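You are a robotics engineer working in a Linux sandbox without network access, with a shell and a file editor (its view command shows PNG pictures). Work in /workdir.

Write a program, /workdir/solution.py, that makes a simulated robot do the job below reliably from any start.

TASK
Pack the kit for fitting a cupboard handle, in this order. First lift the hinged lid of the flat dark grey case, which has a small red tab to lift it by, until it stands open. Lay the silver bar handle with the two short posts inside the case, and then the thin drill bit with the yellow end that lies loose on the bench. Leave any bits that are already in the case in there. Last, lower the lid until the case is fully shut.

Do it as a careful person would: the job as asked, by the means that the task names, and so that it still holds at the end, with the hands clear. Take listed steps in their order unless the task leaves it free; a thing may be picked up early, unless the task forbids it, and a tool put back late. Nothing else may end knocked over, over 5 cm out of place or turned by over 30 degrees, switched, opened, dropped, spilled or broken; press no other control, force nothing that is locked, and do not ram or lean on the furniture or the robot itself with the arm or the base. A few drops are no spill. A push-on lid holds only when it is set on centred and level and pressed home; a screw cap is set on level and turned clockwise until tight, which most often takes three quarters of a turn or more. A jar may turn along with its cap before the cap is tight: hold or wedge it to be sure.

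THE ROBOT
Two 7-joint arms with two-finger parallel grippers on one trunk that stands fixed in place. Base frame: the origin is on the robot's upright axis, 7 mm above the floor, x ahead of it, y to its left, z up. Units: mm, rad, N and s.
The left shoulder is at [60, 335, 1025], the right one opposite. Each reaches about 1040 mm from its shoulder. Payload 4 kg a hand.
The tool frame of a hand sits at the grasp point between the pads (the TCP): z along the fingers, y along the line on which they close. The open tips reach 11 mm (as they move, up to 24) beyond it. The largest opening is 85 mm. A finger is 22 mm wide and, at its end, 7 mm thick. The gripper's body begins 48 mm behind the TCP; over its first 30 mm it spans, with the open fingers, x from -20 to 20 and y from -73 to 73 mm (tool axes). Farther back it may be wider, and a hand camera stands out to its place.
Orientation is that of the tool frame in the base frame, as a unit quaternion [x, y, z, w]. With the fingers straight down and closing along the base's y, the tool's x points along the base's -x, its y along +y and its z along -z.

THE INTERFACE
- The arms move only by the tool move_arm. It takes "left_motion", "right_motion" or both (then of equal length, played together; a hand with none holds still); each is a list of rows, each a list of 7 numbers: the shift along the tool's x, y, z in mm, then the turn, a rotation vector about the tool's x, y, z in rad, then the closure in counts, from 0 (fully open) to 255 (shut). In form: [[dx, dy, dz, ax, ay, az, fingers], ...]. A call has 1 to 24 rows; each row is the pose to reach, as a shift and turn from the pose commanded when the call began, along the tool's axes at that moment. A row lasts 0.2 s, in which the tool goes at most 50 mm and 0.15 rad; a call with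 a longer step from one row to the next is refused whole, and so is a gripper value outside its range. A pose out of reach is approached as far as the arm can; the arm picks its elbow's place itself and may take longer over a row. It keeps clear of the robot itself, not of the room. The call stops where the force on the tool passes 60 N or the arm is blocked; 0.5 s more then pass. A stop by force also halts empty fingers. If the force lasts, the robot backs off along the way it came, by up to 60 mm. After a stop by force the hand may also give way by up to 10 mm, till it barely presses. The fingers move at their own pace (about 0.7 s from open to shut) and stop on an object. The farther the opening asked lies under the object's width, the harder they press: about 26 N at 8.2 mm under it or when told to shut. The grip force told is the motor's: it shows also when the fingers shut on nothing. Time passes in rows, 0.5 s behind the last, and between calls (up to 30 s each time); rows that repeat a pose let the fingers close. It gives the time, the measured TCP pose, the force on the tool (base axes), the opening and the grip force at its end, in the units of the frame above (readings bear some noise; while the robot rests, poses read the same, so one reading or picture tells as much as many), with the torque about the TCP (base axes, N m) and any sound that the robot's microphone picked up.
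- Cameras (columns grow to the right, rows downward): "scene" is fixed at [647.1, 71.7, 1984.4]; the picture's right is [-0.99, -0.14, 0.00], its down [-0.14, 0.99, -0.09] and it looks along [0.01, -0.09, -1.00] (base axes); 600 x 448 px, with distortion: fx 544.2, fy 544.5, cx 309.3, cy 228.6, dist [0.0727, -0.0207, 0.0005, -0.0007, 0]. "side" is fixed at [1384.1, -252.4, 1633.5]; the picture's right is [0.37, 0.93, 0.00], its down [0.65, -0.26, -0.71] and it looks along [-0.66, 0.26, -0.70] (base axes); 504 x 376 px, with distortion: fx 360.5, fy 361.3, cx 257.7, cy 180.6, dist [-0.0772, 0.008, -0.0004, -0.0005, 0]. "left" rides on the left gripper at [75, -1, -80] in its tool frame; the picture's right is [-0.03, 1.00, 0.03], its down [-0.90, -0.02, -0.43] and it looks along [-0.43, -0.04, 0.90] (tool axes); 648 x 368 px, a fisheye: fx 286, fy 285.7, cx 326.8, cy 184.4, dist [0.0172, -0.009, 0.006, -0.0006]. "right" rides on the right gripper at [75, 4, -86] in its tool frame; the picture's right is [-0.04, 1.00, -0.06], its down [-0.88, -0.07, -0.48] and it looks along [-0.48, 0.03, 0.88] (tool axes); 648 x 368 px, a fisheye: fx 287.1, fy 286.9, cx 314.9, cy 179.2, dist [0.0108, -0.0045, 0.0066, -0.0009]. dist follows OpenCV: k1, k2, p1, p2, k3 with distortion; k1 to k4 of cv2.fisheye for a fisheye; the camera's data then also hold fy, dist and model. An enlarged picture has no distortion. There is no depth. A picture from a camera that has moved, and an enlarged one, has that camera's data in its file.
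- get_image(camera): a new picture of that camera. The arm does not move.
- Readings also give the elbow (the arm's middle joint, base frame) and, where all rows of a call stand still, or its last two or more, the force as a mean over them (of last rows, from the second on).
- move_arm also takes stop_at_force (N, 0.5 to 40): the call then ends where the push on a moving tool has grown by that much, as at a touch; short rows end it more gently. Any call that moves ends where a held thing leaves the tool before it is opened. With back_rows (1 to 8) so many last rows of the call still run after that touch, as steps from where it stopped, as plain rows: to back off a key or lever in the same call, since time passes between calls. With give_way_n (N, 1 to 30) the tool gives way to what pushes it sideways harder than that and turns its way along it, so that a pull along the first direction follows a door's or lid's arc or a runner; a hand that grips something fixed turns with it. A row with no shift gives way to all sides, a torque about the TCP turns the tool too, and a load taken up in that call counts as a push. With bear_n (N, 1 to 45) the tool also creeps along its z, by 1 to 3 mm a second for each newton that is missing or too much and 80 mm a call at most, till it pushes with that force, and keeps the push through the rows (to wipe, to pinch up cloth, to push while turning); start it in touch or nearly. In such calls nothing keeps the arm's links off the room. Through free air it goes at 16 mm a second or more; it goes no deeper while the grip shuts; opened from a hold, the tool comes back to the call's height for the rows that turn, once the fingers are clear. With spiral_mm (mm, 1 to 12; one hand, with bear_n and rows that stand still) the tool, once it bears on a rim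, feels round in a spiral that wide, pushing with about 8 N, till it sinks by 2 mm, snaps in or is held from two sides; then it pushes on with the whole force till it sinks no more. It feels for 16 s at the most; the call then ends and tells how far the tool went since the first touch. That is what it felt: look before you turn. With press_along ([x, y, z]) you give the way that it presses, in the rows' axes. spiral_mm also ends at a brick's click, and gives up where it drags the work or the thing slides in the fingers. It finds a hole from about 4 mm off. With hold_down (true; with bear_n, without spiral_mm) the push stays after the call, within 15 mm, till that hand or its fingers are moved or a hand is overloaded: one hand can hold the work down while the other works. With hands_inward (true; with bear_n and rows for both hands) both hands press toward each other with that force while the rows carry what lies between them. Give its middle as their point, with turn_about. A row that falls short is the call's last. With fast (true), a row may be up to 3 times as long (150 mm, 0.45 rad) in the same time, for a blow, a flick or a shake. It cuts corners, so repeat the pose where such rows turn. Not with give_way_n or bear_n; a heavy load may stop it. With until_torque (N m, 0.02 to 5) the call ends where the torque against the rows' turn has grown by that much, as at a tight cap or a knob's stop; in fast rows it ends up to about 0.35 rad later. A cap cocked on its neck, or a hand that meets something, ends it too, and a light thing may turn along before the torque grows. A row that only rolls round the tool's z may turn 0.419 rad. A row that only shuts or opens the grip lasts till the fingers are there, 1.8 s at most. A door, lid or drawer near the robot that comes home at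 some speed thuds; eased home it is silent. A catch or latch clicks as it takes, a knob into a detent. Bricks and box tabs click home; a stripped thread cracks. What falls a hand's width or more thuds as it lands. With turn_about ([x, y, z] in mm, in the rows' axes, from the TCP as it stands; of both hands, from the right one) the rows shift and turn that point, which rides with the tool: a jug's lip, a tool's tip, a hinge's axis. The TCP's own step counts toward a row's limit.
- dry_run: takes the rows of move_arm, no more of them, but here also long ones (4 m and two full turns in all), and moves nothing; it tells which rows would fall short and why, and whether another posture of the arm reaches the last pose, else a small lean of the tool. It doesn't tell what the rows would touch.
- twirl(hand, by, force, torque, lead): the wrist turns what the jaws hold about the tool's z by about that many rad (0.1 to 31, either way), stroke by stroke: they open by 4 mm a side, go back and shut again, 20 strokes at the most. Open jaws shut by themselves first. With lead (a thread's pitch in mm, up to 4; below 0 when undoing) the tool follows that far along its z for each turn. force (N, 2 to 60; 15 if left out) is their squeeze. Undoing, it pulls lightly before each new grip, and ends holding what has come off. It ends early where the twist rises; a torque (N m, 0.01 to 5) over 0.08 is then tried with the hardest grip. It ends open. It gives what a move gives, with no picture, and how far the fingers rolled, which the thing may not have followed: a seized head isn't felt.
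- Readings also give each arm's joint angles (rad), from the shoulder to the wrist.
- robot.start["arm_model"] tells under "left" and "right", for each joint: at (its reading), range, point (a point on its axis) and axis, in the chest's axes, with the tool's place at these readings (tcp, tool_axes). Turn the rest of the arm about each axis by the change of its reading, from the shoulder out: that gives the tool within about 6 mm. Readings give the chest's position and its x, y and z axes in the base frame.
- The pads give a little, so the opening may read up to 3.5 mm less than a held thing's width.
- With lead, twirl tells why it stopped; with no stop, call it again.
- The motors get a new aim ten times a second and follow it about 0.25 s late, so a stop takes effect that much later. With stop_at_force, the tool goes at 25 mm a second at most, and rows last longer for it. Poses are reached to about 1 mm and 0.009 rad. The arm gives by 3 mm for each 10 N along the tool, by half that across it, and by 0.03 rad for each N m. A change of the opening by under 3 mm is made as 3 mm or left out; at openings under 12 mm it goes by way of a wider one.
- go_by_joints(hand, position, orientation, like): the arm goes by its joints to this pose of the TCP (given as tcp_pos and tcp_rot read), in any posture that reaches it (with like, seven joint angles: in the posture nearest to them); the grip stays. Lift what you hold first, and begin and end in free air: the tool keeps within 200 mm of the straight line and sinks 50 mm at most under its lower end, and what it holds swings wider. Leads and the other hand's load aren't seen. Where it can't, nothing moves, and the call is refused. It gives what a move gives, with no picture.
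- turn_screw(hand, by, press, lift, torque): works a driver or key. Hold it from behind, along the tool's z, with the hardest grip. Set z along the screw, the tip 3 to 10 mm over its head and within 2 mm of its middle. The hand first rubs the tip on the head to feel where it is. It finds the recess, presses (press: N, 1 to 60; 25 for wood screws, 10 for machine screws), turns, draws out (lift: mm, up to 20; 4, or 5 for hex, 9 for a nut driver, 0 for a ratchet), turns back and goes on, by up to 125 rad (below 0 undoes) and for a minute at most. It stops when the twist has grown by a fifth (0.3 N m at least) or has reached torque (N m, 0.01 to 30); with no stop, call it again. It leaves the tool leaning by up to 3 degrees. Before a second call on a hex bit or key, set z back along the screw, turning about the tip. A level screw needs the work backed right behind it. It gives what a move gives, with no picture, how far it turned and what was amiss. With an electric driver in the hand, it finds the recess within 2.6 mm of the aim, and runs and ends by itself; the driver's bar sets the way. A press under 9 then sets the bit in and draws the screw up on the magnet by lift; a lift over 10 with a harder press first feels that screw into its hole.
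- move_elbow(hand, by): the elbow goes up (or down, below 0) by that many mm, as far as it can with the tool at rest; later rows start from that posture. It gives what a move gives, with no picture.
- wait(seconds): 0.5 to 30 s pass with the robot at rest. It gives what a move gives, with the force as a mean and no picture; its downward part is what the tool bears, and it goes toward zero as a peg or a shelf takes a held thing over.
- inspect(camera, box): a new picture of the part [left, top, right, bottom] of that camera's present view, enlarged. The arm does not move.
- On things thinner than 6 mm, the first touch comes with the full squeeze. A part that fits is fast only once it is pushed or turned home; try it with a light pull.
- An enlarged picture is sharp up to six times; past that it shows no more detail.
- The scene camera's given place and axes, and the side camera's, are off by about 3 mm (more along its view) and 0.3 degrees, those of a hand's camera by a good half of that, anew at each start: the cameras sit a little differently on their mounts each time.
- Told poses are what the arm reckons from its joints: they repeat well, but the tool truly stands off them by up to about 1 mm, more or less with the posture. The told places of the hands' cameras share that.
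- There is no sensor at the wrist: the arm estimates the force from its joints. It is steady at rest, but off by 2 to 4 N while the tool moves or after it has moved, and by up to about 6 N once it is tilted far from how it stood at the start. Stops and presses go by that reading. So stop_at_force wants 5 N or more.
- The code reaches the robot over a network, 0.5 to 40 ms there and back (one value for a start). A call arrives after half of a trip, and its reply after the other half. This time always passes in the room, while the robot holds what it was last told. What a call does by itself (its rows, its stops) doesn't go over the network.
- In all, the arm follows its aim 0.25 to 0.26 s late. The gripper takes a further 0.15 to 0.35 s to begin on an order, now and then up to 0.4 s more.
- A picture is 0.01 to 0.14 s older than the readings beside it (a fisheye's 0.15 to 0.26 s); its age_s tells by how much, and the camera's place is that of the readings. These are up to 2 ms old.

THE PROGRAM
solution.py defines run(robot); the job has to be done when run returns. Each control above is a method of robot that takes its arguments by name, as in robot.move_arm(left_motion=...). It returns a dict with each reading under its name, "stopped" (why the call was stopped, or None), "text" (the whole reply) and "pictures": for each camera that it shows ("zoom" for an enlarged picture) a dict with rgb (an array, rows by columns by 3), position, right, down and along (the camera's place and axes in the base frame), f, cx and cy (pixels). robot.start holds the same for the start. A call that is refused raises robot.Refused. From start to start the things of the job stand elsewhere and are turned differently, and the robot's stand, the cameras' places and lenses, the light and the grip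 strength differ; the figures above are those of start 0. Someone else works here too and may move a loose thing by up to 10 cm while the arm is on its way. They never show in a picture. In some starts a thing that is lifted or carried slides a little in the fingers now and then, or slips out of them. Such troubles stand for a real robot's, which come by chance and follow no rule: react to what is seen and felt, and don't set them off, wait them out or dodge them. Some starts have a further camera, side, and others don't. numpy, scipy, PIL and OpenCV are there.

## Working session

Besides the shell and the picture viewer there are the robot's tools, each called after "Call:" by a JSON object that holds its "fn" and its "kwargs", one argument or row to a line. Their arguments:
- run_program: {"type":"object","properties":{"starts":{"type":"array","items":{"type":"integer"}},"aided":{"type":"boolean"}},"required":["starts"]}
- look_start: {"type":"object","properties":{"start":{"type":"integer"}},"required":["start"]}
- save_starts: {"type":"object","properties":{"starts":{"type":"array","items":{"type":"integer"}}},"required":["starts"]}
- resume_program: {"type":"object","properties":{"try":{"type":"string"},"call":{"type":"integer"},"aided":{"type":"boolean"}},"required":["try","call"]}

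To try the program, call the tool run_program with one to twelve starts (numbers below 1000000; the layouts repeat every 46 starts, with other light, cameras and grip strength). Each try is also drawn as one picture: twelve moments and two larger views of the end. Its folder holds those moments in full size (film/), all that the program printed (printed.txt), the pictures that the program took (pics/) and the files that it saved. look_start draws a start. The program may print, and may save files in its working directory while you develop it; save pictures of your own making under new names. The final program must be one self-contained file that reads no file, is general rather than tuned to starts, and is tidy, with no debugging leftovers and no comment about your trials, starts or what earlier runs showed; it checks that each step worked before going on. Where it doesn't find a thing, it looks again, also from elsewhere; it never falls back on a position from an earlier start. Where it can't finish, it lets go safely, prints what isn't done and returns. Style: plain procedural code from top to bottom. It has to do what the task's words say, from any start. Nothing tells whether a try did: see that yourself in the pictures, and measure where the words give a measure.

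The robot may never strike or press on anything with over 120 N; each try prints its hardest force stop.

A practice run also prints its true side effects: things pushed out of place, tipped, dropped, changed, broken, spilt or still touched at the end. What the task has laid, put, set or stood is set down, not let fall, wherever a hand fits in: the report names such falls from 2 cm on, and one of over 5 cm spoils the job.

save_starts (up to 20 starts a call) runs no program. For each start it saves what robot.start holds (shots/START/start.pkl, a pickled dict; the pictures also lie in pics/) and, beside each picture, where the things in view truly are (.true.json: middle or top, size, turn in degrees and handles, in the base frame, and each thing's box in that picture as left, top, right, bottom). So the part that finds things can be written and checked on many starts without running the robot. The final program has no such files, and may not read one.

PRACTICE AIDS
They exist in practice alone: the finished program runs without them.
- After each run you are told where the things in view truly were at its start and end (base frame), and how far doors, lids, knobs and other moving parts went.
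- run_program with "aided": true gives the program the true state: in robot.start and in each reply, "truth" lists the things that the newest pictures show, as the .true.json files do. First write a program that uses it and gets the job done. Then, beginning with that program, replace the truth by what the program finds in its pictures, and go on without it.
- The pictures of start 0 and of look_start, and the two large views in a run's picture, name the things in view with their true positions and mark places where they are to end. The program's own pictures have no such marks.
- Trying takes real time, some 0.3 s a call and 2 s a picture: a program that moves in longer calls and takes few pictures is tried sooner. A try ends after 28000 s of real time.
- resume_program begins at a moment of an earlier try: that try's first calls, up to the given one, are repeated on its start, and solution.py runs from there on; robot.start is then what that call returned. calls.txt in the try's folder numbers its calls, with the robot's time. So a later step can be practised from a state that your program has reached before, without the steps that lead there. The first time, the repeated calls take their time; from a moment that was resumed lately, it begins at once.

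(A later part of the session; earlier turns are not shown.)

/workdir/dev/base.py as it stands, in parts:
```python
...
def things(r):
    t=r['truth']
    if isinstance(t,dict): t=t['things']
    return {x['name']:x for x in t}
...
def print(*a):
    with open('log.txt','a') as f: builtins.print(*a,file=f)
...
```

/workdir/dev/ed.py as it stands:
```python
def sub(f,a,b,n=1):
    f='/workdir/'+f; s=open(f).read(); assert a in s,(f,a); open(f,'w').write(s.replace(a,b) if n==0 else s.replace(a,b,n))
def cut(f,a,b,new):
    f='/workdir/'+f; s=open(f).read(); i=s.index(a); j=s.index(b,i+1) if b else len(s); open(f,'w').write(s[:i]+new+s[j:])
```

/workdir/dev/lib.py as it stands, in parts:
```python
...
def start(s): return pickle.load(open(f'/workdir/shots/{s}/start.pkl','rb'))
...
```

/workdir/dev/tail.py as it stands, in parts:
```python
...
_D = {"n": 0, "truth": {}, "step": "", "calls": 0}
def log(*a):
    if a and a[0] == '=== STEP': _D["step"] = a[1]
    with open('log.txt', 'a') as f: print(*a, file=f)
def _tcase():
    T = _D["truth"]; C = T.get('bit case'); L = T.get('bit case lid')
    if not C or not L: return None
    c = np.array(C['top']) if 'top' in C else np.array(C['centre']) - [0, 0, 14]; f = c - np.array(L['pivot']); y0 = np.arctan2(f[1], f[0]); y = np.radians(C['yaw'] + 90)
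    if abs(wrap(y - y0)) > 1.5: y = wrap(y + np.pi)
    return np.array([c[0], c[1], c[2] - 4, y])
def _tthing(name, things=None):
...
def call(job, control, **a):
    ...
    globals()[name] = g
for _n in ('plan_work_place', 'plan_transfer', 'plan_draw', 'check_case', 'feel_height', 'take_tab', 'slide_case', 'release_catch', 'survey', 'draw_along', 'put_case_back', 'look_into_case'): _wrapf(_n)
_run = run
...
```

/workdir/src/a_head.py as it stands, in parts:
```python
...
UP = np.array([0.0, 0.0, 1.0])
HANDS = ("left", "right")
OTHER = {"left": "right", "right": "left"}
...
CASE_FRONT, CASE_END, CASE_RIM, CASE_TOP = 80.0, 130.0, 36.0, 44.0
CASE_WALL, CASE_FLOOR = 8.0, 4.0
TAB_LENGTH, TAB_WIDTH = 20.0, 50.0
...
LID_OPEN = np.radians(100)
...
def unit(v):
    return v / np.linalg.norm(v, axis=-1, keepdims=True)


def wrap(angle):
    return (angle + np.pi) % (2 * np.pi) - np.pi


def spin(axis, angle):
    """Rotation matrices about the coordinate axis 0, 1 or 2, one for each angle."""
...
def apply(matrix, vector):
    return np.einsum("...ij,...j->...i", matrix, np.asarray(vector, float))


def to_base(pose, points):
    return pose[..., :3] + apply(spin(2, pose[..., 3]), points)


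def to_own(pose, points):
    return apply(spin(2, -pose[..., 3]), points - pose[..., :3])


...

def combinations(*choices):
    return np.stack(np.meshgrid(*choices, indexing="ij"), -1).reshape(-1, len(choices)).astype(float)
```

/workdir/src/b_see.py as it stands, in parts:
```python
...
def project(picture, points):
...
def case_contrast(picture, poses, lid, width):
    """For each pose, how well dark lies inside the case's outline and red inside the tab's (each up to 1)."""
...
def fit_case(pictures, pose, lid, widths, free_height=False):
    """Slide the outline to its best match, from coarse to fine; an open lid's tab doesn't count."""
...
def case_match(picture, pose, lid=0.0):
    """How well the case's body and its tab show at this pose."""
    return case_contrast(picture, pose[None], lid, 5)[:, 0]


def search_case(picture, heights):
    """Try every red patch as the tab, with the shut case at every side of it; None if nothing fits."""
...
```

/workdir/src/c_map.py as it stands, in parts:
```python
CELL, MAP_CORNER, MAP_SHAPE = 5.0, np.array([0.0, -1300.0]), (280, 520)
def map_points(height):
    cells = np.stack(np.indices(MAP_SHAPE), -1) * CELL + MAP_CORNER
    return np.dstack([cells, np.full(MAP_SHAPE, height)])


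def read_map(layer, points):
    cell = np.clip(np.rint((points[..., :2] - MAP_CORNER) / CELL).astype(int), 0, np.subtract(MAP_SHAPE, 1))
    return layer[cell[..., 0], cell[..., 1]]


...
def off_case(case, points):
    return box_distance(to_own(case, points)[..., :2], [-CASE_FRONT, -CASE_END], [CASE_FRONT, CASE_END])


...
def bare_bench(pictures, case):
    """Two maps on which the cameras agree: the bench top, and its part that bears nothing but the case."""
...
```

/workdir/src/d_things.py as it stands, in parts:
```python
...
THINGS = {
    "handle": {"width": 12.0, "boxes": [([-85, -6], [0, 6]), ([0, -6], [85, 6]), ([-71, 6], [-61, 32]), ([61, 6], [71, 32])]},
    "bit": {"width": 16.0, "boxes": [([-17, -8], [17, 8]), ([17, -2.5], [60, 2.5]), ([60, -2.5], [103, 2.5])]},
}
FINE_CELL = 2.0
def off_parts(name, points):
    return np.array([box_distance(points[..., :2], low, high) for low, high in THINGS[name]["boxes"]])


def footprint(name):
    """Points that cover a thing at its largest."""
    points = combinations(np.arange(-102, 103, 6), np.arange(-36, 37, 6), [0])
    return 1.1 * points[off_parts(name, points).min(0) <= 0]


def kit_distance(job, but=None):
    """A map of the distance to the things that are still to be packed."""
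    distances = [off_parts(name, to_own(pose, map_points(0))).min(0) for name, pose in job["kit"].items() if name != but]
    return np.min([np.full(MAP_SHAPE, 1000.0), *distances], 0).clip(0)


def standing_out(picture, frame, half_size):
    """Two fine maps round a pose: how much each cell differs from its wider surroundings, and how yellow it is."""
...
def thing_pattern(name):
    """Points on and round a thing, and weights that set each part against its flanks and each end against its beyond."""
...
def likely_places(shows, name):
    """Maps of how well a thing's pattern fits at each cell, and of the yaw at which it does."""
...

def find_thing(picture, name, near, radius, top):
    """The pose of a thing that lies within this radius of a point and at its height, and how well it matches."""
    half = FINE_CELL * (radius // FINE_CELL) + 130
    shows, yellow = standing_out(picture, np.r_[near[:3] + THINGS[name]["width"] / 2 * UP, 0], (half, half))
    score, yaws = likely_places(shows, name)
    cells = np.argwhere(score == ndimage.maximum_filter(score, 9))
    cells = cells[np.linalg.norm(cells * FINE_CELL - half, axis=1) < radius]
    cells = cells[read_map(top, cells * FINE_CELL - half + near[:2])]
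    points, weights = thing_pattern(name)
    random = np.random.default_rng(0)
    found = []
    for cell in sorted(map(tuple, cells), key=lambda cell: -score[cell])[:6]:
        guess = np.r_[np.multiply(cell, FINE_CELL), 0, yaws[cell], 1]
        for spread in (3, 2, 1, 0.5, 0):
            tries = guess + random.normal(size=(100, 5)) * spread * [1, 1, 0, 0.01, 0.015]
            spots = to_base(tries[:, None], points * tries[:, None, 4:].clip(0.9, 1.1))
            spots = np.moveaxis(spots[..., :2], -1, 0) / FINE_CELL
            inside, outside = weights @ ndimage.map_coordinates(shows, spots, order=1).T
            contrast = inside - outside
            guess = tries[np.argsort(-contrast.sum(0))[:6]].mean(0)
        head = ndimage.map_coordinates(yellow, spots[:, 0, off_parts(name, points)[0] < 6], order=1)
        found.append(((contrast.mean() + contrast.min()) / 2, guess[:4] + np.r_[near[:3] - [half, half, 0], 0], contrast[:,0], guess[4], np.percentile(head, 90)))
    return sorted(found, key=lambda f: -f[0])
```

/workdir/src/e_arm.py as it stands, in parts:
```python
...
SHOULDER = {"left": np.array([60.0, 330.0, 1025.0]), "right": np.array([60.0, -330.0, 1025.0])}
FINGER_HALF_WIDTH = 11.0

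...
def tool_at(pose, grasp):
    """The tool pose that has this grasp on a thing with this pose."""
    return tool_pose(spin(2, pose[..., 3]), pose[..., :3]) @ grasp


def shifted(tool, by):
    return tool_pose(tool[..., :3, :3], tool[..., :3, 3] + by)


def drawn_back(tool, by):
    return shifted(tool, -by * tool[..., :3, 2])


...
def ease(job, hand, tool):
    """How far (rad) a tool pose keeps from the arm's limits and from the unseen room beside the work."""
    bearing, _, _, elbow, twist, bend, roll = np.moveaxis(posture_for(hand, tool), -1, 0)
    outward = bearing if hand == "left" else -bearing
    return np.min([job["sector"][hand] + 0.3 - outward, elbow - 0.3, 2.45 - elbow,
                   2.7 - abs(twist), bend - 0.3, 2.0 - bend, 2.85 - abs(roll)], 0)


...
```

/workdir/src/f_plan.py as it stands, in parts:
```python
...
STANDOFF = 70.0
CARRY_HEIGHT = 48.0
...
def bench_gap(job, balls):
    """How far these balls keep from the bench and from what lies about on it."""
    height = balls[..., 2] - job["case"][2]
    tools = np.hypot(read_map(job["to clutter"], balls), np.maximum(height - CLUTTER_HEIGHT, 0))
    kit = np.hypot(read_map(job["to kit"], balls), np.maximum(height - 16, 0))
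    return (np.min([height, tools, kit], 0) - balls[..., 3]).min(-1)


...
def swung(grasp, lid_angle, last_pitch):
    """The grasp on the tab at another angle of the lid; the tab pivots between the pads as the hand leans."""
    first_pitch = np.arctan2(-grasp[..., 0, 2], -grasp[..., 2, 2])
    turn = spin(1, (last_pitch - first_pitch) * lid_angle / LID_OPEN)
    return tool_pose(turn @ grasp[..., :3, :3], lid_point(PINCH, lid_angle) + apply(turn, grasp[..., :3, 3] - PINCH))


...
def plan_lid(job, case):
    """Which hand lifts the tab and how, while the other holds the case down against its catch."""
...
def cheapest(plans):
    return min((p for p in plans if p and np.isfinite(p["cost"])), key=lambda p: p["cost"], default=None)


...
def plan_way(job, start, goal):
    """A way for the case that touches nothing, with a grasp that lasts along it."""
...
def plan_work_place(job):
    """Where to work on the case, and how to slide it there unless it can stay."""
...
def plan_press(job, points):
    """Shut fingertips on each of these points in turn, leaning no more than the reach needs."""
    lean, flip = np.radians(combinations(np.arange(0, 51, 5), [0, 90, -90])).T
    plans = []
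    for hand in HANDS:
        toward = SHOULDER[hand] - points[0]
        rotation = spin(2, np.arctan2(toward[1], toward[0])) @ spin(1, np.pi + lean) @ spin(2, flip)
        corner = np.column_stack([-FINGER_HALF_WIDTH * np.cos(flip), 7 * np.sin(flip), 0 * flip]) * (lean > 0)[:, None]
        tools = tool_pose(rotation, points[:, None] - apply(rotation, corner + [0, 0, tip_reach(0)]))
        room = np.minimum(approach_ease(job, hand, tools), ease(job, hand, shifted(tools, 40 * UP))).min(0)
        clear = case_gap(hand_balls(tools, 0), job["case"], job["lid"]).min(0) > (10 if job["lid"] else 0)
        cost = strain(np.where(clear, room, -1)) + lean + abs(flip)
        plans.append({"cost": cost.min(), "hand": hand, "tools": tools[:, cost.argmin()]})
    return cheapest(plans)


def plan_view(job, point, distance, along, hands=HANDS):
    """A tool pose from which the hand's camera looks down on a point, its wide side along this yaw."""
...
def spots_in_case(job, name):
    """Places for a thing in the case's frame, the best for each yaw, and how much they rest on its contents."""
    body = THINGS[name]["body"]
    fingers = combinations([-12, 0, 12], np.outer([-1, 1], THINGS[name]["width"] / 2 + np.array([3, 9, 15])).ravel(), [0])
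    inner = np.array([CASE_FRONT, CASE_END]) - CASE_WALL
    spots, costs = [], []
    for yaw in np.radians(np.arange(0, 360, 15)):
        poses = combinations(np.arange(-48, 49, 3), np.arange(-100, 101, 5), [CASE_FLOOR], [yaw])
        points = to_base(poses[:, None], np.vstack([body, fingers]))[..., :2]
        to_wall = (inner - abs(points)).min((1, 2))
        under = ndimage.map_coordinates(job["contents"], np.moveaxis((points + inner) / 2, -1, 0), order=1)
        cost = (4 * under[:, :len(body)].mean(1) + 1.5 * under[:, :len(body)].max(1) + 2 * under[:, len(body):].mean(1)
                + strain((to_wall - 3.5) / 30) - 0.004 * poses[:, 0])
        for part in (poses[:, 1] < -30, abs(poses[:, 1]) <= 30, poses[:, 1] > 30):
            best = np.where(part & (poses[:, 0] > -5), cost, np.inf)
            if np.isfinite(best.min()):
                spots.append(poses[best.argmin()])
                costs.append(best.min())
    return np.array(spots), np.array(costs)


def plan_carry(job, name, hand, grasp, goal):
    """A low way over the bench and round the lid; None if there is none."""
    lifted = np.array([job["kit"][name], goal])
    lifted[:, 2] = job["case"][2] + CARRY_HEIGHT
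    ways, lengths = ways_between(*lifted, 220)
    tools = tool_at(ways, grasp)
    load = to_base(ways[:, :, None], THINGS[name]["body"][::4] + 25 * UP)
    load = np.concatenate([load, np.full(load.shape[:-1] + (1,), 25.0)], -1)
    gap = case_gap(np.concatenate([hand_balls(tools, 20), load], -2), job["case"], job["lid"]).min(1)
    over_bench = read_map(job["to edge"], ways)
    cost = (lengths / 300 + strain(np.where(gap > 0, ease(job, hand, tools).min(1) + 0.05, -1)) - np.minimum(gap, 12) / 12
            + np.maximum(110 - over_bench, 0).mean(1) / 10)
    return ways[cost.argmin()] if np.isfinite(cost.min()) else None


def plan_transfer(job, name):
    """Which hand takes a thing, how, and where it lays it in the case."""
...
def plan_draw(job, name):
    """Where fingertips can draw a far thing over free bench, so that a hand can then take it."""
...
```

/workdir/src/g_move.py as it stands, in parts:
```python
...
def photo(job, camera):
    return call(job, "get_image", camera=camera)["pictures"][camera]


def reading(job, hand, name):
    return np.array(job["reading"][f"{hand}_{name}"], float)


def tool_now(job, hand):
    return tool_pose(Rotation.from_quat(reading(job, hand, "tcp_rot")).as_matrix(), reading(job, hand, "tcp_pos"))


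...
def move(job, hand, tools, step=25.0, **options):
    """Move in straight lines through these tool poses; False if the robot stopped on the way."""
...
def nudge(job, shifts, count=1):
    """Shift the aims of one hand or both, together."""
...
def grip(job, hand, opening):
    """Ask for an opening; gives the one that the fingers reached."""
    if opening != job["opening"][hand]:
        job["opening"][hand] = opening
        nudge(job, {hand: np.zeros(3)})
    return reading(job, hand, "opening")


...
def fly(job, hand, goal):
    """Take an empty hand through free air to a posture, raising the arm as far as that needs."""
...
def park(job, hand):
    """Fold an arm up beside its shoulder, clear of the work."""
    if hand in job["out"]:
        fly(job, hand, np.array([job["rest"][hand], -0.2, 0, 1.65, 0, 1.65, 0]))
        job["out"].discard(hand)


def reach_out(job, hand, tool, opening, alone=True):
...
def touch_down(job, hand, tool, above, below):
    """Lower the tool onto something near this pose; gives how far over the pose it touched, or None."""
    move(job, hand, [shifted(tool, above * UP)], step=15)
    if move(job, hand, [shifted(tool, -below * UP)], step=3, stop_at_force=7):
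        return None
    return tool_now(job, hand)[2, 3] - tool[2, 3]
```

```bash
cd /workdir/dev && python3 - <<'E'
from ed import *
cut('src/d_things.py','def find_thing',None,'''def match_thing(job, picture, name, near, radius):
    """The likeliest poses of a thing within this radius of a point and at its height, each with its match."""
    half = FINE_CELL * (radius // FINE_CELL) + 130
    corner = np.r_[near[:3] - [half, half, 0], 0]
    shows, yellow = standing_out(picture, np.r_[near[:3] + THINGS[name]["width"] / 2 * UP, 0], (half, half))
    score, yaws = likely_places(shows, name)
    cells = np.argwhere(score == ndimage.maximum_filter(score, 9))
    places = cells * FINE_CELL + corner[:2]
    cells = cells[(np.linalg.norm(places - near[:2], axis=1) < radius) & (read_map(job["to edge"], places) > 0)]
    points, (inside, outside) = thing_pattern(name)
    random = np.random.default_rng(0)
    found = []
    for cell in sorted(map(tuple, cells), key=lambda cell: -score[cell])[:6]:
        guess = np.r_[np.multiply(cell, FINE_CELL), 0, yaws[cell], 1]
        for spread in (3, 2, 1, 0.5, 0):
            tries = guess + random.normal(size=(100, 5)) * spread * [1, 1, 0, 0.01, 0.015]
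            spots = to_base(tries[:, None], points * tries[:, None, 4:].clip(0.9, 1.15))
            spots = np.moveaxis(spots[..., :2], -1, 0) / FINE_CELL
            contrast = ndimage.map_coordinates(shows, spots, order=1) @ (inside - outside).T
            guess = tries[np.argsort(-contrast.sum(1))[:6]].mean(0)
        match = (contrast.mean() + contrast.min()) / 2
        if name == "bit":
            head = ndimage.map_coordinates(yellow, spots[:, 0, off_parts(name, points)[0] < 6], order=1)
            match -= 3 * max(0.1 - np.percentile(head, 95), 0)
        found.append((match, guess[:4] + corner))
    return sorted(found, key=lambda entry: -entry[0])


def case_contents(picture, case):
    """A fine map of the case's floor, from 0 where it is bare to 1 where something lies."""
    shows = standing_out(picture, case + [0, 0, CASE_FLOOR + 8, 0], CASE_INSIDE)[0]
    cells = np.dstack([*np.indices(shows.shape) * FINE_CELL - CASE_INSIDE[:, None, None], np.full(shows.shape, CASE_FLOOR + 8)])
    ray = to_own(case, picture["position"]) - cells
    for height in (CASE_FLOOR, CASE_RIM):
        crossing = cells + ray * (height - cells[..., 2:]) / ray[..., 2:]
        shows = shows * (abs(crossing[..., :2]) < CASE_INSIDE - 6).all(-1)
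    return ndimage.gaussian_filter(ndimage.grey_closing(shows, 5), 0.7)


def lies_inside(case, name, pose):
    points = to_own(case, to_base(pose, footprint(name)))
    return (abs(points[:, :2]) < CASE_INSIDE + 7).all()
''')
sub('src/a_head.py','CASE_WALL, CASE_FLOOR = 8.0, 4.0','CASE_INSIDE, CASE_FLOOR = np.array([72.0, 122.0]), 4.0')
sub('src/f_plan.py','THINGS[name]["body"][::4] + 25 * UP','footprint(name)[::3] + 8 * UP')
sub('src/f_plan.py','(1,), 25.0)','(1,), 8.0)')
sub('src/f_plan.py','THINGS[name]["body"]','footprint(name)',0)
sub('src/f_plan.py','    inner = np.array([CASE_FRONT, CASE_END]) - CASE_WALL\n','')
sub('src/f_plan.py','(inner - abs','(CASE_INSIDE - abs'); sub('src/f_plan.py','(points + inner) / 2','(points + CASE_INSIDE) / FINE_CELL')
sub('src/f_plan.py','''job["case"], job["lid"]).min(1)
    over_bench''','''job["case"], job["lid"])
    over_bench''')
sub('src/f_plan.py','np.where(gap > 0, ease(job, hand, tools).min(1) + 0.05, -1)) - np.minimum(gap, 12) / 12','np.where(gap.min(1) > 0, ease(job, hand, tools).min(1) + 0.05, -1)) - np.minimum(gap, 12).mean(1)')
sub('src/g_move.py','''        fly(job, hand, np.array([job["rest"][hand], -0.2, 0, 1.65, 0, 1.65, 0]))
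''','''        go = fly if "to clutter" in job else swing_joints
        go(job, hand, np.array([job["rest"][hand], -0.2, 0, 1.65, 0, 1.65, 0]))
''')
sub('src/g_move.py','def reading(','''def close_up(job, camera, picture, point):
    """An enlarged picture of what lies round a point, from the fixed camera that took this picture."""
    corners = project(picture, point + combinations([-130, 130], [-130, 130], [0]))
    box = np.clip([corners.min(0), corners.max(0)], 0, picture["rgb"].shape[1::-1])
    if (box[1] - box[0]).min() < 20:
        return picture
    return call(job, "inspect", camera=camera, box=box.ravel().astype(int).tolist())["pictures"]["zoom"]


def reading(''')
E
cat > ../src/h_job.py <<'E'


# ---------------------------------------------------------------- looking for things

def bearing(hand, point):
    return np.arctan2(point[1] - SHOULDER[hand][1], point[0] - SHOULDER[hand][0])


def widen_sector(job, hand, point):
    job["sector"][hand] = max(job["sector"].get(hand, -np.pi), OUTWARD[hand] * bearing(hand, point))


def note_places(job):
    """Bring up to date what follows from the places of the things."""
    job["to kit"] = kit_distance(job)
    for hand in HANDS:
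        for pose in (job["case"], *job["kit"].values()):
            widen_sector(job, hand, pose)


def look_for_case(job, heights):
    """Look for the shut case with one camera after the other, the arms out of the way."""
    for hand in HANDS:
        park(job, hand)
    for camera in (*job["fixed cameras"], *HANDS):
        case = search_case(photo(job, camera), heights)
        if case is not None:
            return case
    return None


def check_case(job, hand):
    """Measure the shut case with this hand's camera; False if it isn't about where it was taken to be."""
    picture, before = photo(job, hand), job["case"]
    case = fit_case([picture], before, 0.0, (8, 4, 1.5))
    log('match', case_match(picture, case))
    in_view = case_match(picture, case).min() > 0.2
    if not in_view:
        case = look_for_case(job, before[2:3])
    if case is not None:
        job["case"] = case
        note_places(job)
    return in_view and pose_distance(case, before) < 25


def see_thing(job, picture, name, near, radius):
    """Note where a loose thing lies, if this picture shows it near the point."""
    found = match_thing(job, picture, name, np.r_[near[:2], job["case"][2]], radius)
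    log('see', name, [(round(float(m), 2), p * [1, 1, 1, 57.3]) for m, p in found[:2]])
    if not found or found[0][0] < 0.5:
        return False
    job["kit"][name] = found[0][1]
    note_places(job)
    return True


def look_for_thing(job, name):
    """Look over the bench with the fixed cameras, and failing that with a hand's camera from place to place."""
    for hand in HANDS:
        park(job, hand)
    for camera in job["fixed cameras"]:
        picture = photo(job, camera)
        for _, guess in match_thing(job, picture, name, job["case"], 700):
            if see_thing(job, close_up(job, camera, picture, guess[:3]), name, guess, 30):
                return True
    for point in job["case"][:3] + combinations([0, -200, 200], [0, -250, 250, -500, 500], [0]):
        plan = read_map(job["to edge"], point) > 0 and plan_view(job, point, 220, np.pi / 2)
        if plan and reach_out(job, plan["hand"], plan["tool"], 85):
            if see_thing(job, photo(job, plan["hand"]), name, point, 250):
                return True
    return False


def survey(job):
    """Find the case, the free part of the bench and the two things to pack."""
    hand_views = [job["reading"]["pictures"][hand] for hand in HANDS]
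    for hand in HANDS:
        job["rest"][hand] = bearing(hand, reading(job, hand, "tcp_pos"))
        widen_sector(job, hand, reading(job, hand, "tcp_pos"))
    case = look_for_case(job, np.arange(700, 1001, 50))
    if case is None:
        return False
    pictures = [photo(job, camera) for camera in job["fixed cameras"]] + hand_views
    job["case"] = fit_case(pictures, case, 0.0, (10, 5, 2.5), free_height=True)
    top, bare = bare_bench(pictures, job["case"])
    bench = map_points(job["case"][2])[top]
    for hand in HANDS:
        widen_sector(job, hand, bench[np.linalg.norm(bench - SHOULDER[hand], axis=1).argmin()])
    job["to edge"] = ndimage.distance_transform_edt(ndimage.binary_dilation(top, iterations=5)) * CELL
    job["to clutter"] = ndimage.distance_transform_edt(~top | bare) * CELL
    note_places(job)
    if not all(look_for_thing(job, name) for name in THINGS):
        return False
    job["to clutter"] = ndimage.distance_transform_edt(~top | bare | (job["to kit"] < 30)) * CELL
    for hand in HANDS:
        job["rest"][hand] = np.median([0, job["rest"][hand], OUTWARD[hand] * job["sector"][hand]])
    return True


def look_into_case(job):
    """Look down into the open case; note where it stands and what it holds."""
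    plan = plan_view(job, job["case"][:3], 170, job["case"][3] + np.pi / 2)
    if plan and reach_out(job, plan["hand"], plan["tool"], 85):
        picture = photo(job, plan["hand"])
        case = fit_case([picture], job["case"], LID_OPEN, (10, 5, 1.5))
        log('match', case_match(picture, case, LID_OPEN))
        if case_match(picture, case, LID_OPEN)[0] > 0.3:
            job["case"], job["contents"] = case, case_contents(picture, case)
            return picture
    return None


def feel_height(job):
    """Touch the lid, which tells the height of the bench."""
    for _ in range(3):
        plan = plan_press(job, to_base(job["case"], [[0, 0, CASE_TOP]]))
        if not plan:
            return False
        hand, tool = plan["hand"], plan["tools"][0]
        reach_out(job, hand, drawn_back(tool, STANDOFF), 0)
        over = touch_down(job, hand, tool, 20, 20)
        move(job, hand, [drawn_back(tool, STANDOFF)])
        if over is not None:
            for pose in (job["case"], *job["kit"].values()):
                pose[2] += over
            return True
        grip(job, hand, 85)
        check_case(job, hand)
    return False


# ---------------------------------------------------------------- moving the case

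def let_go(job, hand, back=STANDOFF):
    grip(job, hand, min(reading(job, hand, "opening") + 18, 85))
    move(job, hand, [drawn_back(tool_now(job, hand), back)], step=15)


def pinch_tab(job, hand, tool, outward):
    """Put the fingers down beside the tab, draw them up against the lid's edge and shut them."""
    grip(job, hand, 62)
    beside = shifted(tool, 7 * outward)
    move(job, hand, [drawn_back(beside, 28)])
    if move(job, hand, [drawn_back(beside, -3), drawn_back(shifted(tool, -3 * outward), -3), tool], step=4, stop_at_force=12):
        if abs(grip(job, hand, 0) - TAB_WIDTH) < 7:
            return True
    grip(job, hand, 62)
    let_go(job, hand)
    return False


def take_shut_tab(job, hand, pinch):
    """Take the tab of the shut case, which gives way a little and so comes to stand square to the fingers."""
    reach_out(job, hand, drawn_back(tool_at(job["case"], pinch), STANDOFF), 85)
    if not check_case(job, hand):
        return False
    job.setdefault("home", job["case"].copy())
    front = apply(spin(2, job["case"][3]), [1, 0, 0])
    job["case"][:3] -= 2 * front
    return pinch_tab(job, hand, tool_at(job["case"], pinch), front)


def slide_case(job, plan):
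    """Slide the shut case over the bench by its tab."""
    hand, way = plan["hand"], plan["way"]
    if not take_shut_tab(job, hand, plan["pinch"]):
        return False
    error = job["case"] - way[0]
    way = way + np.outer(np.linspace(1, 0, len(way)), np.r_[error[:3], wrap(error[3])])
    way[:, 2] = job["case"][2]
    arrived = move(job, hand, tool_at(way, plan["pinch"]), step=12)
    held = tool_now(job, hand) @ np.linalg.inv(plan["pinch"])
    job["case"] = np.r_[held[:2, 3], way[0, 2], np.arctan2(held[1, 0], held[0, 0])]
    let_go(job, hand)
    return arrived


def draw_along(job, plan):
    """Set the shut fingertips on a thing and draw it over the bench."""
    hand, tools = plan["hand"], plan["tools"]
    reach_out(job, hand, drawn_back(tools[0], STANDOFF), 0)
    over = touch_down(job, hand, tools[0], 12, 9)
    if over is not None:
        down = (-UP @ tools[0, :3, :3]).tolist()
        move(job, hand, [tool_now(job, hand), *shifted(tools[1:], over * UP)], step=8, bear_n=12, press_along=down)
    tool = tool_now(job, hand)
    move(job, hand, [shifted(tool, 20 * UP), drawn_back(tool, STANDOFF + 10)], step=15)
    grip(job, hand, 85)
    return over is not None


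def bring_case_near(job):
    """Slide the case to where both hands can work on it, unless they can as it stands; gives the plan for the lid."""
    for _ in range(6):
        plan = job["trail"][-1:] == ["slid"] and plan_lid(job, job["case"])
        if plan:
            return plan
        plan = plan_work_place(job)
        if plan and "way" not in plan:
            return plan_lid(job, job["case"])
        if plan:
            if slide_case(job, plan):
                job["trail"].append("slid")
                job["stops"].append(plan["way"][0])
            continue
        plan = plan_draw(job, "case")
        if not plan:
            return None
        job.setdefault("home", job["case"].copy())
        if draw_along(job, plan):
            job["case"] = plan["goal"]
        check_case(job, plan["hand"])
    return None


def put_case_back(job):
    """Return the shut case to where it stood: by its tab as far as that reaches, then with the fingertips."""
    for _ in range(6):
        hand = next(iter(job["out"]), None)
        if hand:
            grip(job, hand, 85)
            check_case(job, hand)
        case, home = job["case"], job["home"]
        if pose_distance(case, home) < 22:
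            return True
        goals = [goal for goal in (home, *job["stops"]) if pose_distance(goal, home) < pose_distance(case, home) - 20]
        plan = next(filter(None, (plan_way(job, case, goal) for goal in goals)), None)
        if plan:
            slide_case(job, plan)
            continue
        ahead = unit(home[:3] - case[:3])
        plan = cheapest([plan_press(job, np.linspace(case[:3], home[:3] + 8 * ahead, 12) + by * ahead + CASE_TOP * UP)
                         for by in (15, 25)])
        if not plan:
            return False
        if draw_along(job, plan):
            job["case"] = np.r_[home[:3], case[3]]
    return False


# ---------------------------------------------------------------- the lid

def release_catch(job, hand):
    """Lift the pinched tab while the other hand's fingertips hold the front wall down by friction."""
    helper = OTHER[hand]
    front = apply(spin(2, job["case"][3]), [1, 0, 0])
    rest = {h: (reading(job, h, "tcp_pos"), reading(job, h, "force")) for h in HANDS}
    spent = {h: np.zeros(3) for h in HANDS}
    released = False
    for _ in range(40):
        moved = {h: reading(job, h, "tcp_pos") - rest[h][0] for h in HANDS}
        lift = (rest[hand][1] - reading(job, hand, "force"))[2]
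        push = (reading(job, helper, "force") - rest[helper][1]) @ front
        log('lift %.1f push %.1f' % (lift, push), moved[hand], moved[helper], reading(job, helper, "force") - rest[helper][1])
        released = moved[hand][2] > 13 and lift < 6 and push > 10
        if released or moved[hand][2] > 26 or lift > 45:
            break
        pull = np.clip(0.5 * (np.clip(9 + lift, 18, 45) - push), -2, 5)
        shifts = {hand: 0.9 * pull * front + (2.5 if push > 12 else 0) * UP,
                  helper: np.clip(-0.8 * (moved[helper] + 5 * front), -6, 6) - 0.4 * pull * front}
        if not nudge(job, shifts):
            return False
        spent = {h: spent[h] + shifts[h] for h in HANDS}
    nudge(job, {hand: 18 * released * UP - spent[hand], helper: -spent[helper]}, 6)
    return released


def lid_arc(job, plan, degrees):
    return tool_at(job["case"], swung(plan["pinch"], np.radians(degrees), plan["last pitch"]))


def lift_shut_lid(job, plan):
    """Take the tab, undo the catch with the other hand's help and swing the lid up."""
    hand, helper = plan["hand"], OTHER[plan["hand"]]
    if not take_shut_tab(job, hand, plan["pinch"]):
        return False
    near, far = (tool_at(job["case"], shifted(plan["brace"], [by, 0, 0])) for by in (5, 50))
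    nudge(job, {hand: 5 * UP})
    reach_out(job, helper, shifted(far, 40 * UP), 0, alone=False)
    move(job, helper, [far], step=15)
    released = move(job, helper, [near], step=5, stop_at_force=12) and release_catch(job, hand)
    move(job, helper, [far, shifted(far, 40 * UP)], step=12)
    if released:
        grip(job, hand, TAB_WIDTH - 5)
        released = move(job, hand, lid_arc(job, plan, np.r_[8:21:4]), step=15)
        log('flat', case_match(photo(job, helper), job["case"], np.radians(20)))
    park(job, helper)
    if released:
        move(job, hand, lid_arc(job, plan, np.r_[24:97:4, 98, 99]), step=15)
        job["lid"] = LID_OPEN
    let_go(job, hand, 45)
    return released


def take_standing_tab(job, plan, degrees):
    tool = lid_arc(job, plan, degrees)
    reach_out(job, plan["hand"], drawn_back(tool, 45), 62)
    outward = apply(spin(2, job["case"][3]) @ spin(1, plan["last pitch"]), [1, 0, 0])
    if not pinch_tab(job, plan["hand"], shifted(tool, -1.5 * outward), outward):
        return False
    grip(job, plan["hand"], TAB_WIDTH - 5)
    return True


def see_lid(job, hand):
    """The lid's angle in degrees, from where this hand's camera shows the tab; 0 if it doesn't show."""
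    picture, angles = photo(job, hand), np.arange(50, 103)
    match = [case_contrast(picture, job["case"][None], np.radians(angle), 4)[1, 0] for angle in angles]
    log('lid seen', angles[np.argmax(match)], max(match))
    return angles[np.argmax(match)] if max(match) > 0.4 else 0


def open_lid(job):
    for _ in range(5):
        plan = job["lifting"] = bring_case_near(job)
        if not plan:
            return False
        if not lift_shut_lid(job, plan):
            continue
        for _ in range(3):
            if see_lid(job, plan["hand"]) > 94:
                return look_into_case(job) is not None
            call(job, "wait", seconds=15)
            degrees = see_lid(job, plan["hand"])
            if not degrees:
                break
            if degrees <= 94 and take_standing_tab(job, plan, degrees):
                move(job, plan["hand"], lid_arc(job, plan, np.r_[degrees:99:3, 99]), step=15)
                let_go(job, plan["hand"], 45)
        job["lid"] = 0.0
    return False


def press_lid(job):
    """Press the lid home near its front edge, and feel that it lies flush."""
    for x in (CASE_FRONT - 18, 30, 0):
        plan = plan_press(job, to_base(job["case"], [[x, 0, CASE_TOP]]))
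        if plan:
            break
    else:
        return False
    hand, tool = plan["hand"], plan["tools"][0]
    reach_out(job, hand, drawn_back(tool, STANDOFF), 0)
    over = touch_down(job, hand, tool, 20, 10)
    for force in (20, 32, 45):
        if over is None or over < 1.5:
            break
        move(job, hand, [tool_now(job, hand)] * 6, bear_n=force, press_along=(-UP @ tool[:3, :3]).tolist())
        log('pressed', over, tool_now(job, hand)[2, 3] - tool[2, 3])
        over = touch_down(job, hand, tool, 20, 10)
    log('flush', over)
    move(job, hand, [drawn_back(tool, STANDOFF + 20)], step=15)
    return over is not None and over < 1.5


def shut_lid(job):
    plan = job["lifting"]
    hand = plan["hand"]
    for _ in range(4):
        reach_out(job, hand, drawn_back(lid_arc(job, plan, 100), 45), 62)
        degrees = see_lid(job, hand)
        if not degrees:
            break
        degrees = 100 if degrees > 94 else degrees
        if take_standing_tab(job, plan, degrees):
            lowered = move(job, hand, lid_arc(job, plan, np.r_[degrees:10:-4, 10:2:-1.5]), step=15)
            let_go(job, hand)
            if lowered:
                break
            call(job, "wait", seconds=15)
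        else:
            look_into_case(job)
    else:
        return False
    job["lid"] = 0.0
    check_case(job, hand)
    return press_lid(job)


# ---------------------------------------------------------------- packing

def look_at_thing(job, name, hand):
    """Measure a loose thing with this hand's camera, or else look for it; False if it can't be found."""
    return see_thing(job, photo(job, hand), name, job["kit"][name], 130) or look_for_thing(job, name)


def carry_into_case(job, name, plan):
    """Take a thing, carry it low over the rim and set it down; True if it stayed in the fingers till then."""
    hand, width = plan["hand"], THINGS[name]["width"]
    tool, way = tool_at(job["kit"][name], plan["grasp"]), tool_at(plan["way"], plan["grasp"])
    grip(job, hand, width + 24)
    move(job, hand, [shifted(tool, 20 * UP)], step=15)
    move(job, hand, [shifted(tool, 1 * UP)], step=4, stop_at_force=8)
    held = (width - 5 < grip(job, hand, 0) < width + 8 and move(job, hand, [shifted(tool, CARRY_HEIGHT * UP)], step=12)
            and move(job, hand, way[1:]))
    if held:
        photo(job, hand)
        over = touch_down(job, hand, shifted(way[-1], (CASE_FLOOR - CARRY_HEIGHT) * UP), CARRY_HEIGHT - CASE_FLOOR, 3)
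        log('laid', over, reading(job, hand, "force"))
        held = reading(job, hand, "opening") > width - 5
    grip(job, hand, width + 8)
    left_at = tool_now(job, hand) @ np.linalg.inv(plan["grasp"])
    job["kit"][name] = np.r_[left_at[:2, 3], job["case"][2], np.arctan2(left_at[1, 0], left_at[0, 0])]
    move(job, hand, [drawn_back(tool_now(job, hand), STANDOFF)], step=12)
    grip(job, hand, 85)
    return held


def pack(job, name):
    for _ in range(10):
        before = job["kit"][name]
        transfer = plan_transfer(job, name)
        plan = transfer or plan_draw(job, name)
        if not plan:
            return False
        hand = plan["hand"]
        tool = tool_at(before, plan["grasp"]) if transfer else plan["tools"][0]
        reach_out(job, hand, drawn_back(tool, STANDOFF), 85)
        if not look_at_thing(job, name, hand):
            return False
        if hand not in job["out"] or pose_distance(job["kit"][name], before) > 25:
            continue
        if transfer:
            carry_into_case(job, name, plan)
        else:
            plan["tools"] = shifted(plan["tools"], (job["kit"][name] - before)[:3])
            if draw_along(job, plan):
                job["kit"][name] = plan["goal"]
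        if off_case(job["case"], job["kit"][name][:3]) < 30:
            picture = look_into_case(job)
            found = picture is not None and see_thing(job, picture, name, job["kit"][name], 130)
            found = True
        else:
            found = look_at_thing(job, name, hand)
        if not found:
            return False
        if lies_inside(job["case"], name, job["kit"][name]):
            del job["kit"][name]
            note_places(job)
            return True
    return False


def run(robot):
    job = {"robot": robot, "reading": dict(robot.start), "opening": dict.fromkeys(HANDS, 85), "out": set(HANDS),
           "fixed cameras": [camera for camera in ("scene", "side") if camera in robot.start["pictures"]],
           "lid": 0.0, "kit": {}, "rest": {}, "sector": {}, "trail": [], "stops": []}
    steps = [("survey", survey), ("feel", feel_height), ("open", open_lid), ("handle", lambda j: pack(j, "handle")),
             ("bit", lambda j: pack(j, "bit")), ("shut", shut_lid), ("back", put_case_back)]
    for name, step in steps:
        log('=== STEP', name)
        if not step(job):
            print("not done:", name)
            break
    for hand in HANDS:
        park(job, hand)
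E
python3 - <<'E'
from ed import *
sub('src/a_head.py','def combinations','''def pose_distance(a, b):
    return np.linalg.norm(np.r_[(a - b)[:2], 150 * wrap(a[3] - b[3])])


def combinations''')
sub('src/e_arm.py','FINGER_HALF_WIDTH = 11.0','OUTWARD = {"left": 1, "right": -1}\nFINGER_HALF_WIDTH = 11.0')
sub('src/e_arm.py','    outward = bearing if hand == "left" else -bearing\n','')
sub('src/e_arm.py','0.3 - outward,','0.3 - OUTWARD[hand] * bearing,')
sub('src/h_job.py','def bearing(','def bearing_of('); sub('src/h_job.py',' bearing(hand',' bearing_of(hand',0)
cut('dev/tail.py','''        T = _D["truth"]
        log('  PIC\'''','    for h in hs:','''        T = _D["truth"]; dg = lambda p: None if p is None else (p * [1, 1, 1, 57.3])
        log('  PIC', _D["n"], a['camera'], 'T case', dg(_tcase()), 'lid', T.get('bit case lid', {}).get('now'), 'H', dg(_tthing('handle')), 'B', dg(_tthing('bit')))
        if 'to clutter' in job and _D["step"] != 'survey' and not _D.get('maps'):
            _D['maps'] = 1; _pk.dump({k: (job[k].astype(np.float16) if k.startswith('to') else job[k]) for k in ('to clutter', 'to edge', 'sector', 'rest')}, open('maps.pkl', 'wb'))
''')
sub('dev/tail.py','''    t = max(t, key=lambda t: off_case(c, np.array(t['centre'])));''','''    t = [t for t in t if all(np.linalg.norm(to_own(c, np.array(t['centre']))[:2] - o) > 6 for o in _D.get('old', []))]
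    if not t: return None
    if _D['step'] == 'open': _D['old'] = _D.get('old', []) + [to_own(c, np.array(u['centre']))[:2] for u in t if off_case(c, np.array(u['centre'])) < 0]
    t = max(t, key=lambda t: off_case(c, np.array(t['centre'])));''')
sub('dev/tail.py','''_D.update({"n": 0, "truth": {}, "step": "", "calls": 0, "all": []}); _take''','''_D.clear(); _D.update({"n": 0, "truth": {}, "step": "", "calls": 0, "all": []}); _take''')
sub('dev/tail.py',"'take_tab'","'take_shut_tab', 'take_standing_tab', 'carry_into_case', 'press_lid'")
E
cd ..; dev/build.sh dev/tail.py
```

```text
1415 solution.py
```

Call:
{"fn": "run_program", "kwargs": {
  "starts": [17,2,14,9,40,38],
  "aided": true
}}

```text
start 17: the program ran to its end; ended at 252 s after 118 calls; force stops 0; side effects: none; picture: runs/018_start17/film.png
truly, at the start (base frame, mm): bit case lid middle [619.0, 82.0, 881.0], turned to -0.0 degrees (shut 0.0, open 100.0); bar handle middle [700.0, -238.0, 847.0], turned 36.0 degrees; bit case top [620.0, 84.0, 845.0], turned -14.0 degrees; drill bit middle [526.0, -178.0, 849.0], turned 82.0 degrees; bit case middle [620.0, 84.0, 859.0], turned -14.0 degrees
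truly, at the end (base frame, mm): bit case lid middle [627.0, 102.0, 884.0], turned to 2.5 degrees (shut 0.0, open 100.0); bar handle middle [634.0, 54.0, 863.0], turned -15.0 degrees; bit case top [628.0, 104.0, 845.0], turned -14.0 degrees; drill bit middle [684.0, 87.0, 853.0], turned 166.0 degrees; screw box middle [93.0, 680.0, 1228.0], turned -8.0 degrees
truly, parts that move: bit case lid turns from 0 (shut) to 100 (open) degrees: -0 at the start, -0 to 95.6 on the way, 2.5 at the end
not done: shut

start 2: the program ran to its end; ended at 306 s after 165 calls; force stops 0; side effects: none; picture: runs/018_start2/film.png
truly, at the start (base frame, mm): bit case lid middle [770.0, 91.0, 886.0], turned to -0.0 degrees (shut 0.0, open 100.0); bar handle middle [867.0, -223.0, 852.0], turned -168.0 degrees; bit case top [770.0, 92.0, 850.0], turned 21.0 degrees; drill bit middle [596.0, -131.0, 854.0], turned -156.0 degrees
truly, at the end (base frame, mm): bit case lid middle [782.0, 106.0, 886.0], turned to -0.0 degrees (shut 0.0, open 100.0); bar handle middle [867.0, -223.0, 852.0], turned -168.0 degrees; bit case top [782.0, 108.0, 850.0], turned 21.0 degrees; drill bit middle [596.0, -131.0, 854.0], turned -156.0 degrees
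truly, parts that move: bit case lid turns from 0 (shut) to 100 (open) degrees: -0 at the start, -0 to 0.1 on the way, -0 at the end
not done: open

start 14: the program ran to its end; ended at 327 s after 163 calls; force stops 0; side effects: none; picture: runs/018_start14/film.png
truly, at the start (base frame, mm): bit case lid middle [875.0, 324.0, 890.0], turned to -0.0 degrees (shut 0.0, open 100.0); bar handle middle [910.0, -60.0, 856.0], turned 146.0 degrees; bit case top [875.0, 325.0, 854.0], turned -9.0 degrees; drill bit middle [656.0, 90.0, 858.0], turned -165.0 degrees
truly, at the end (base frame, mm): bit case lid middle [876.0, 324.0, 890.0], turned to -0.0 degrees (shut 0.0, open 100.0); bar handle middle [883.0, 314.0, 865.0], turned 173.0 degrees; bit case top [877.0, 326.0, 854.0], turned -7.0 degrees; drill bit middle [821.0, 293.0, 862.0], turned -21.0 degrees
truly, parts that move: bit case lid turns from 0 (shut) to 100 (open) degrees: -0 at the start, -0 to 94.4 on the way, -0 at the end

start 9: the program ran to its end; ended at 418 s after 244 calls; force stops 0; side effects: bit case was pushed out of place; picture: runs/018_start9/film.png
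truly, at the start (base frame, mm): bit case lid middle [589.0, 168.0, 897.0], turned to -0.0 degrees (shut 0.0, open 100.0); bar handle middle [847.0, -148.0, 863.0], turned -99.0 degrees; bit case top [588.0, 167.0, 861.0], turned 114.0 degrees; drill bit middle [555.0, -81.0, 865.0], turned -16.0 degrees; bit case middle [588.0, 167.0, 875.0], turned 114.0 degrees
truly, at the end (base frame, mm): bit case lid middle [582.0, -24.0, 984.0], turned to 94.8 degrees (shut 0.0, open 100.0); bar handle middle [774.0, -141.0, 863.0], turned -85.0 degrees; bit case top [608.0, 56.0, 861.0], turned 162.0 degrees; drill bit middle [555.0, -81.0, 865.0], turned -16.0 degrees; screw box middle [-34.0, 606.0, 1245.0], turned 1.0 degrees
truly, parts that move: bit case lid turns from 0 (shut) to 100 (open) degrees: -0 at the start, -0 to 94.8 on the way, 94.8 at the end
not done: handle

start 40: the program ran to its end; ended at 296 s after 142 calls; force stops 0; side effects: none; picture: runs/018_start40/film.png
truly, at the start (base frame, mm): bit case lid middle [510.0, 839.0, 891.0], turned to -0.0 degrees (shut 0.0, open 100.0); bar handle middle [595.0, 487.0, 858.0], turned -85.0 degrees; bit case top [510.0, 838.0, 855.0], turned 160.0 degrees; drill bit middle [329.0, 425.0, 859.0], turned -57.0 degrees
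truly, at the end (base frame, mm): bit case lid middle [510.0, 837.0, 891.0], turned to -0.0 degrees (shut 0.0, open 100.0); bar handle middle [519.0, 869.0, 868.0], turned 158.0 degrees; bit case top [509.0, 836.0, 855.0], turned 159.0 degrees; drill bit middle [464.0, 859.0, 863.0], turned -21.0 degrees
truly, parts that move: bit case lid turns from 0 (shut) to 100 (open) degrees: -0 at the start, -0 to 96.2 on the way, -0 at the end

start 38: the program ran to its end; ended at 312 s after 154 calls; force stops 0; side effects: bit case was pushed out of place; picture: runs/018_start38/film.png
truly, at the start (base frame, mm): bit case lid middle [775.0, 171.0, 891.0], turned to -0.0 degrees (shut 0.0, open 100.0); bar handle middle [746.0, -135.0, 857.0], turned -104.0 degrees; bit case top [775.0, 170.0, 855.0], turned 157.0 degrees; drill bit middle [746.0, 7.0, 859.0], turned -36.0 degrees
truly, at the end (base frame, mm): bit case lid middle [664.0, 172.0, 895.0], turned to 2.5 degrees (shut 0.0, open 100.0); bar handle middle [683.0, 130.0, 874.0], turned 11.0 degrees; bit case top [664.0, 174.0, 855.0], turned 11.0 degrees; drill bit middle [619.0, 168.0, 863.0], turned 11.0 degrees; screw box middle [62.0, 675.0, 1238.0], turned -2.0 degrees
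truly, parts that move: bit case lid turns from 0 (shut) to 100 (open) degrees: -0 at the start, -0 to 100 on the way, 2.5 at the end
not done: shut
```

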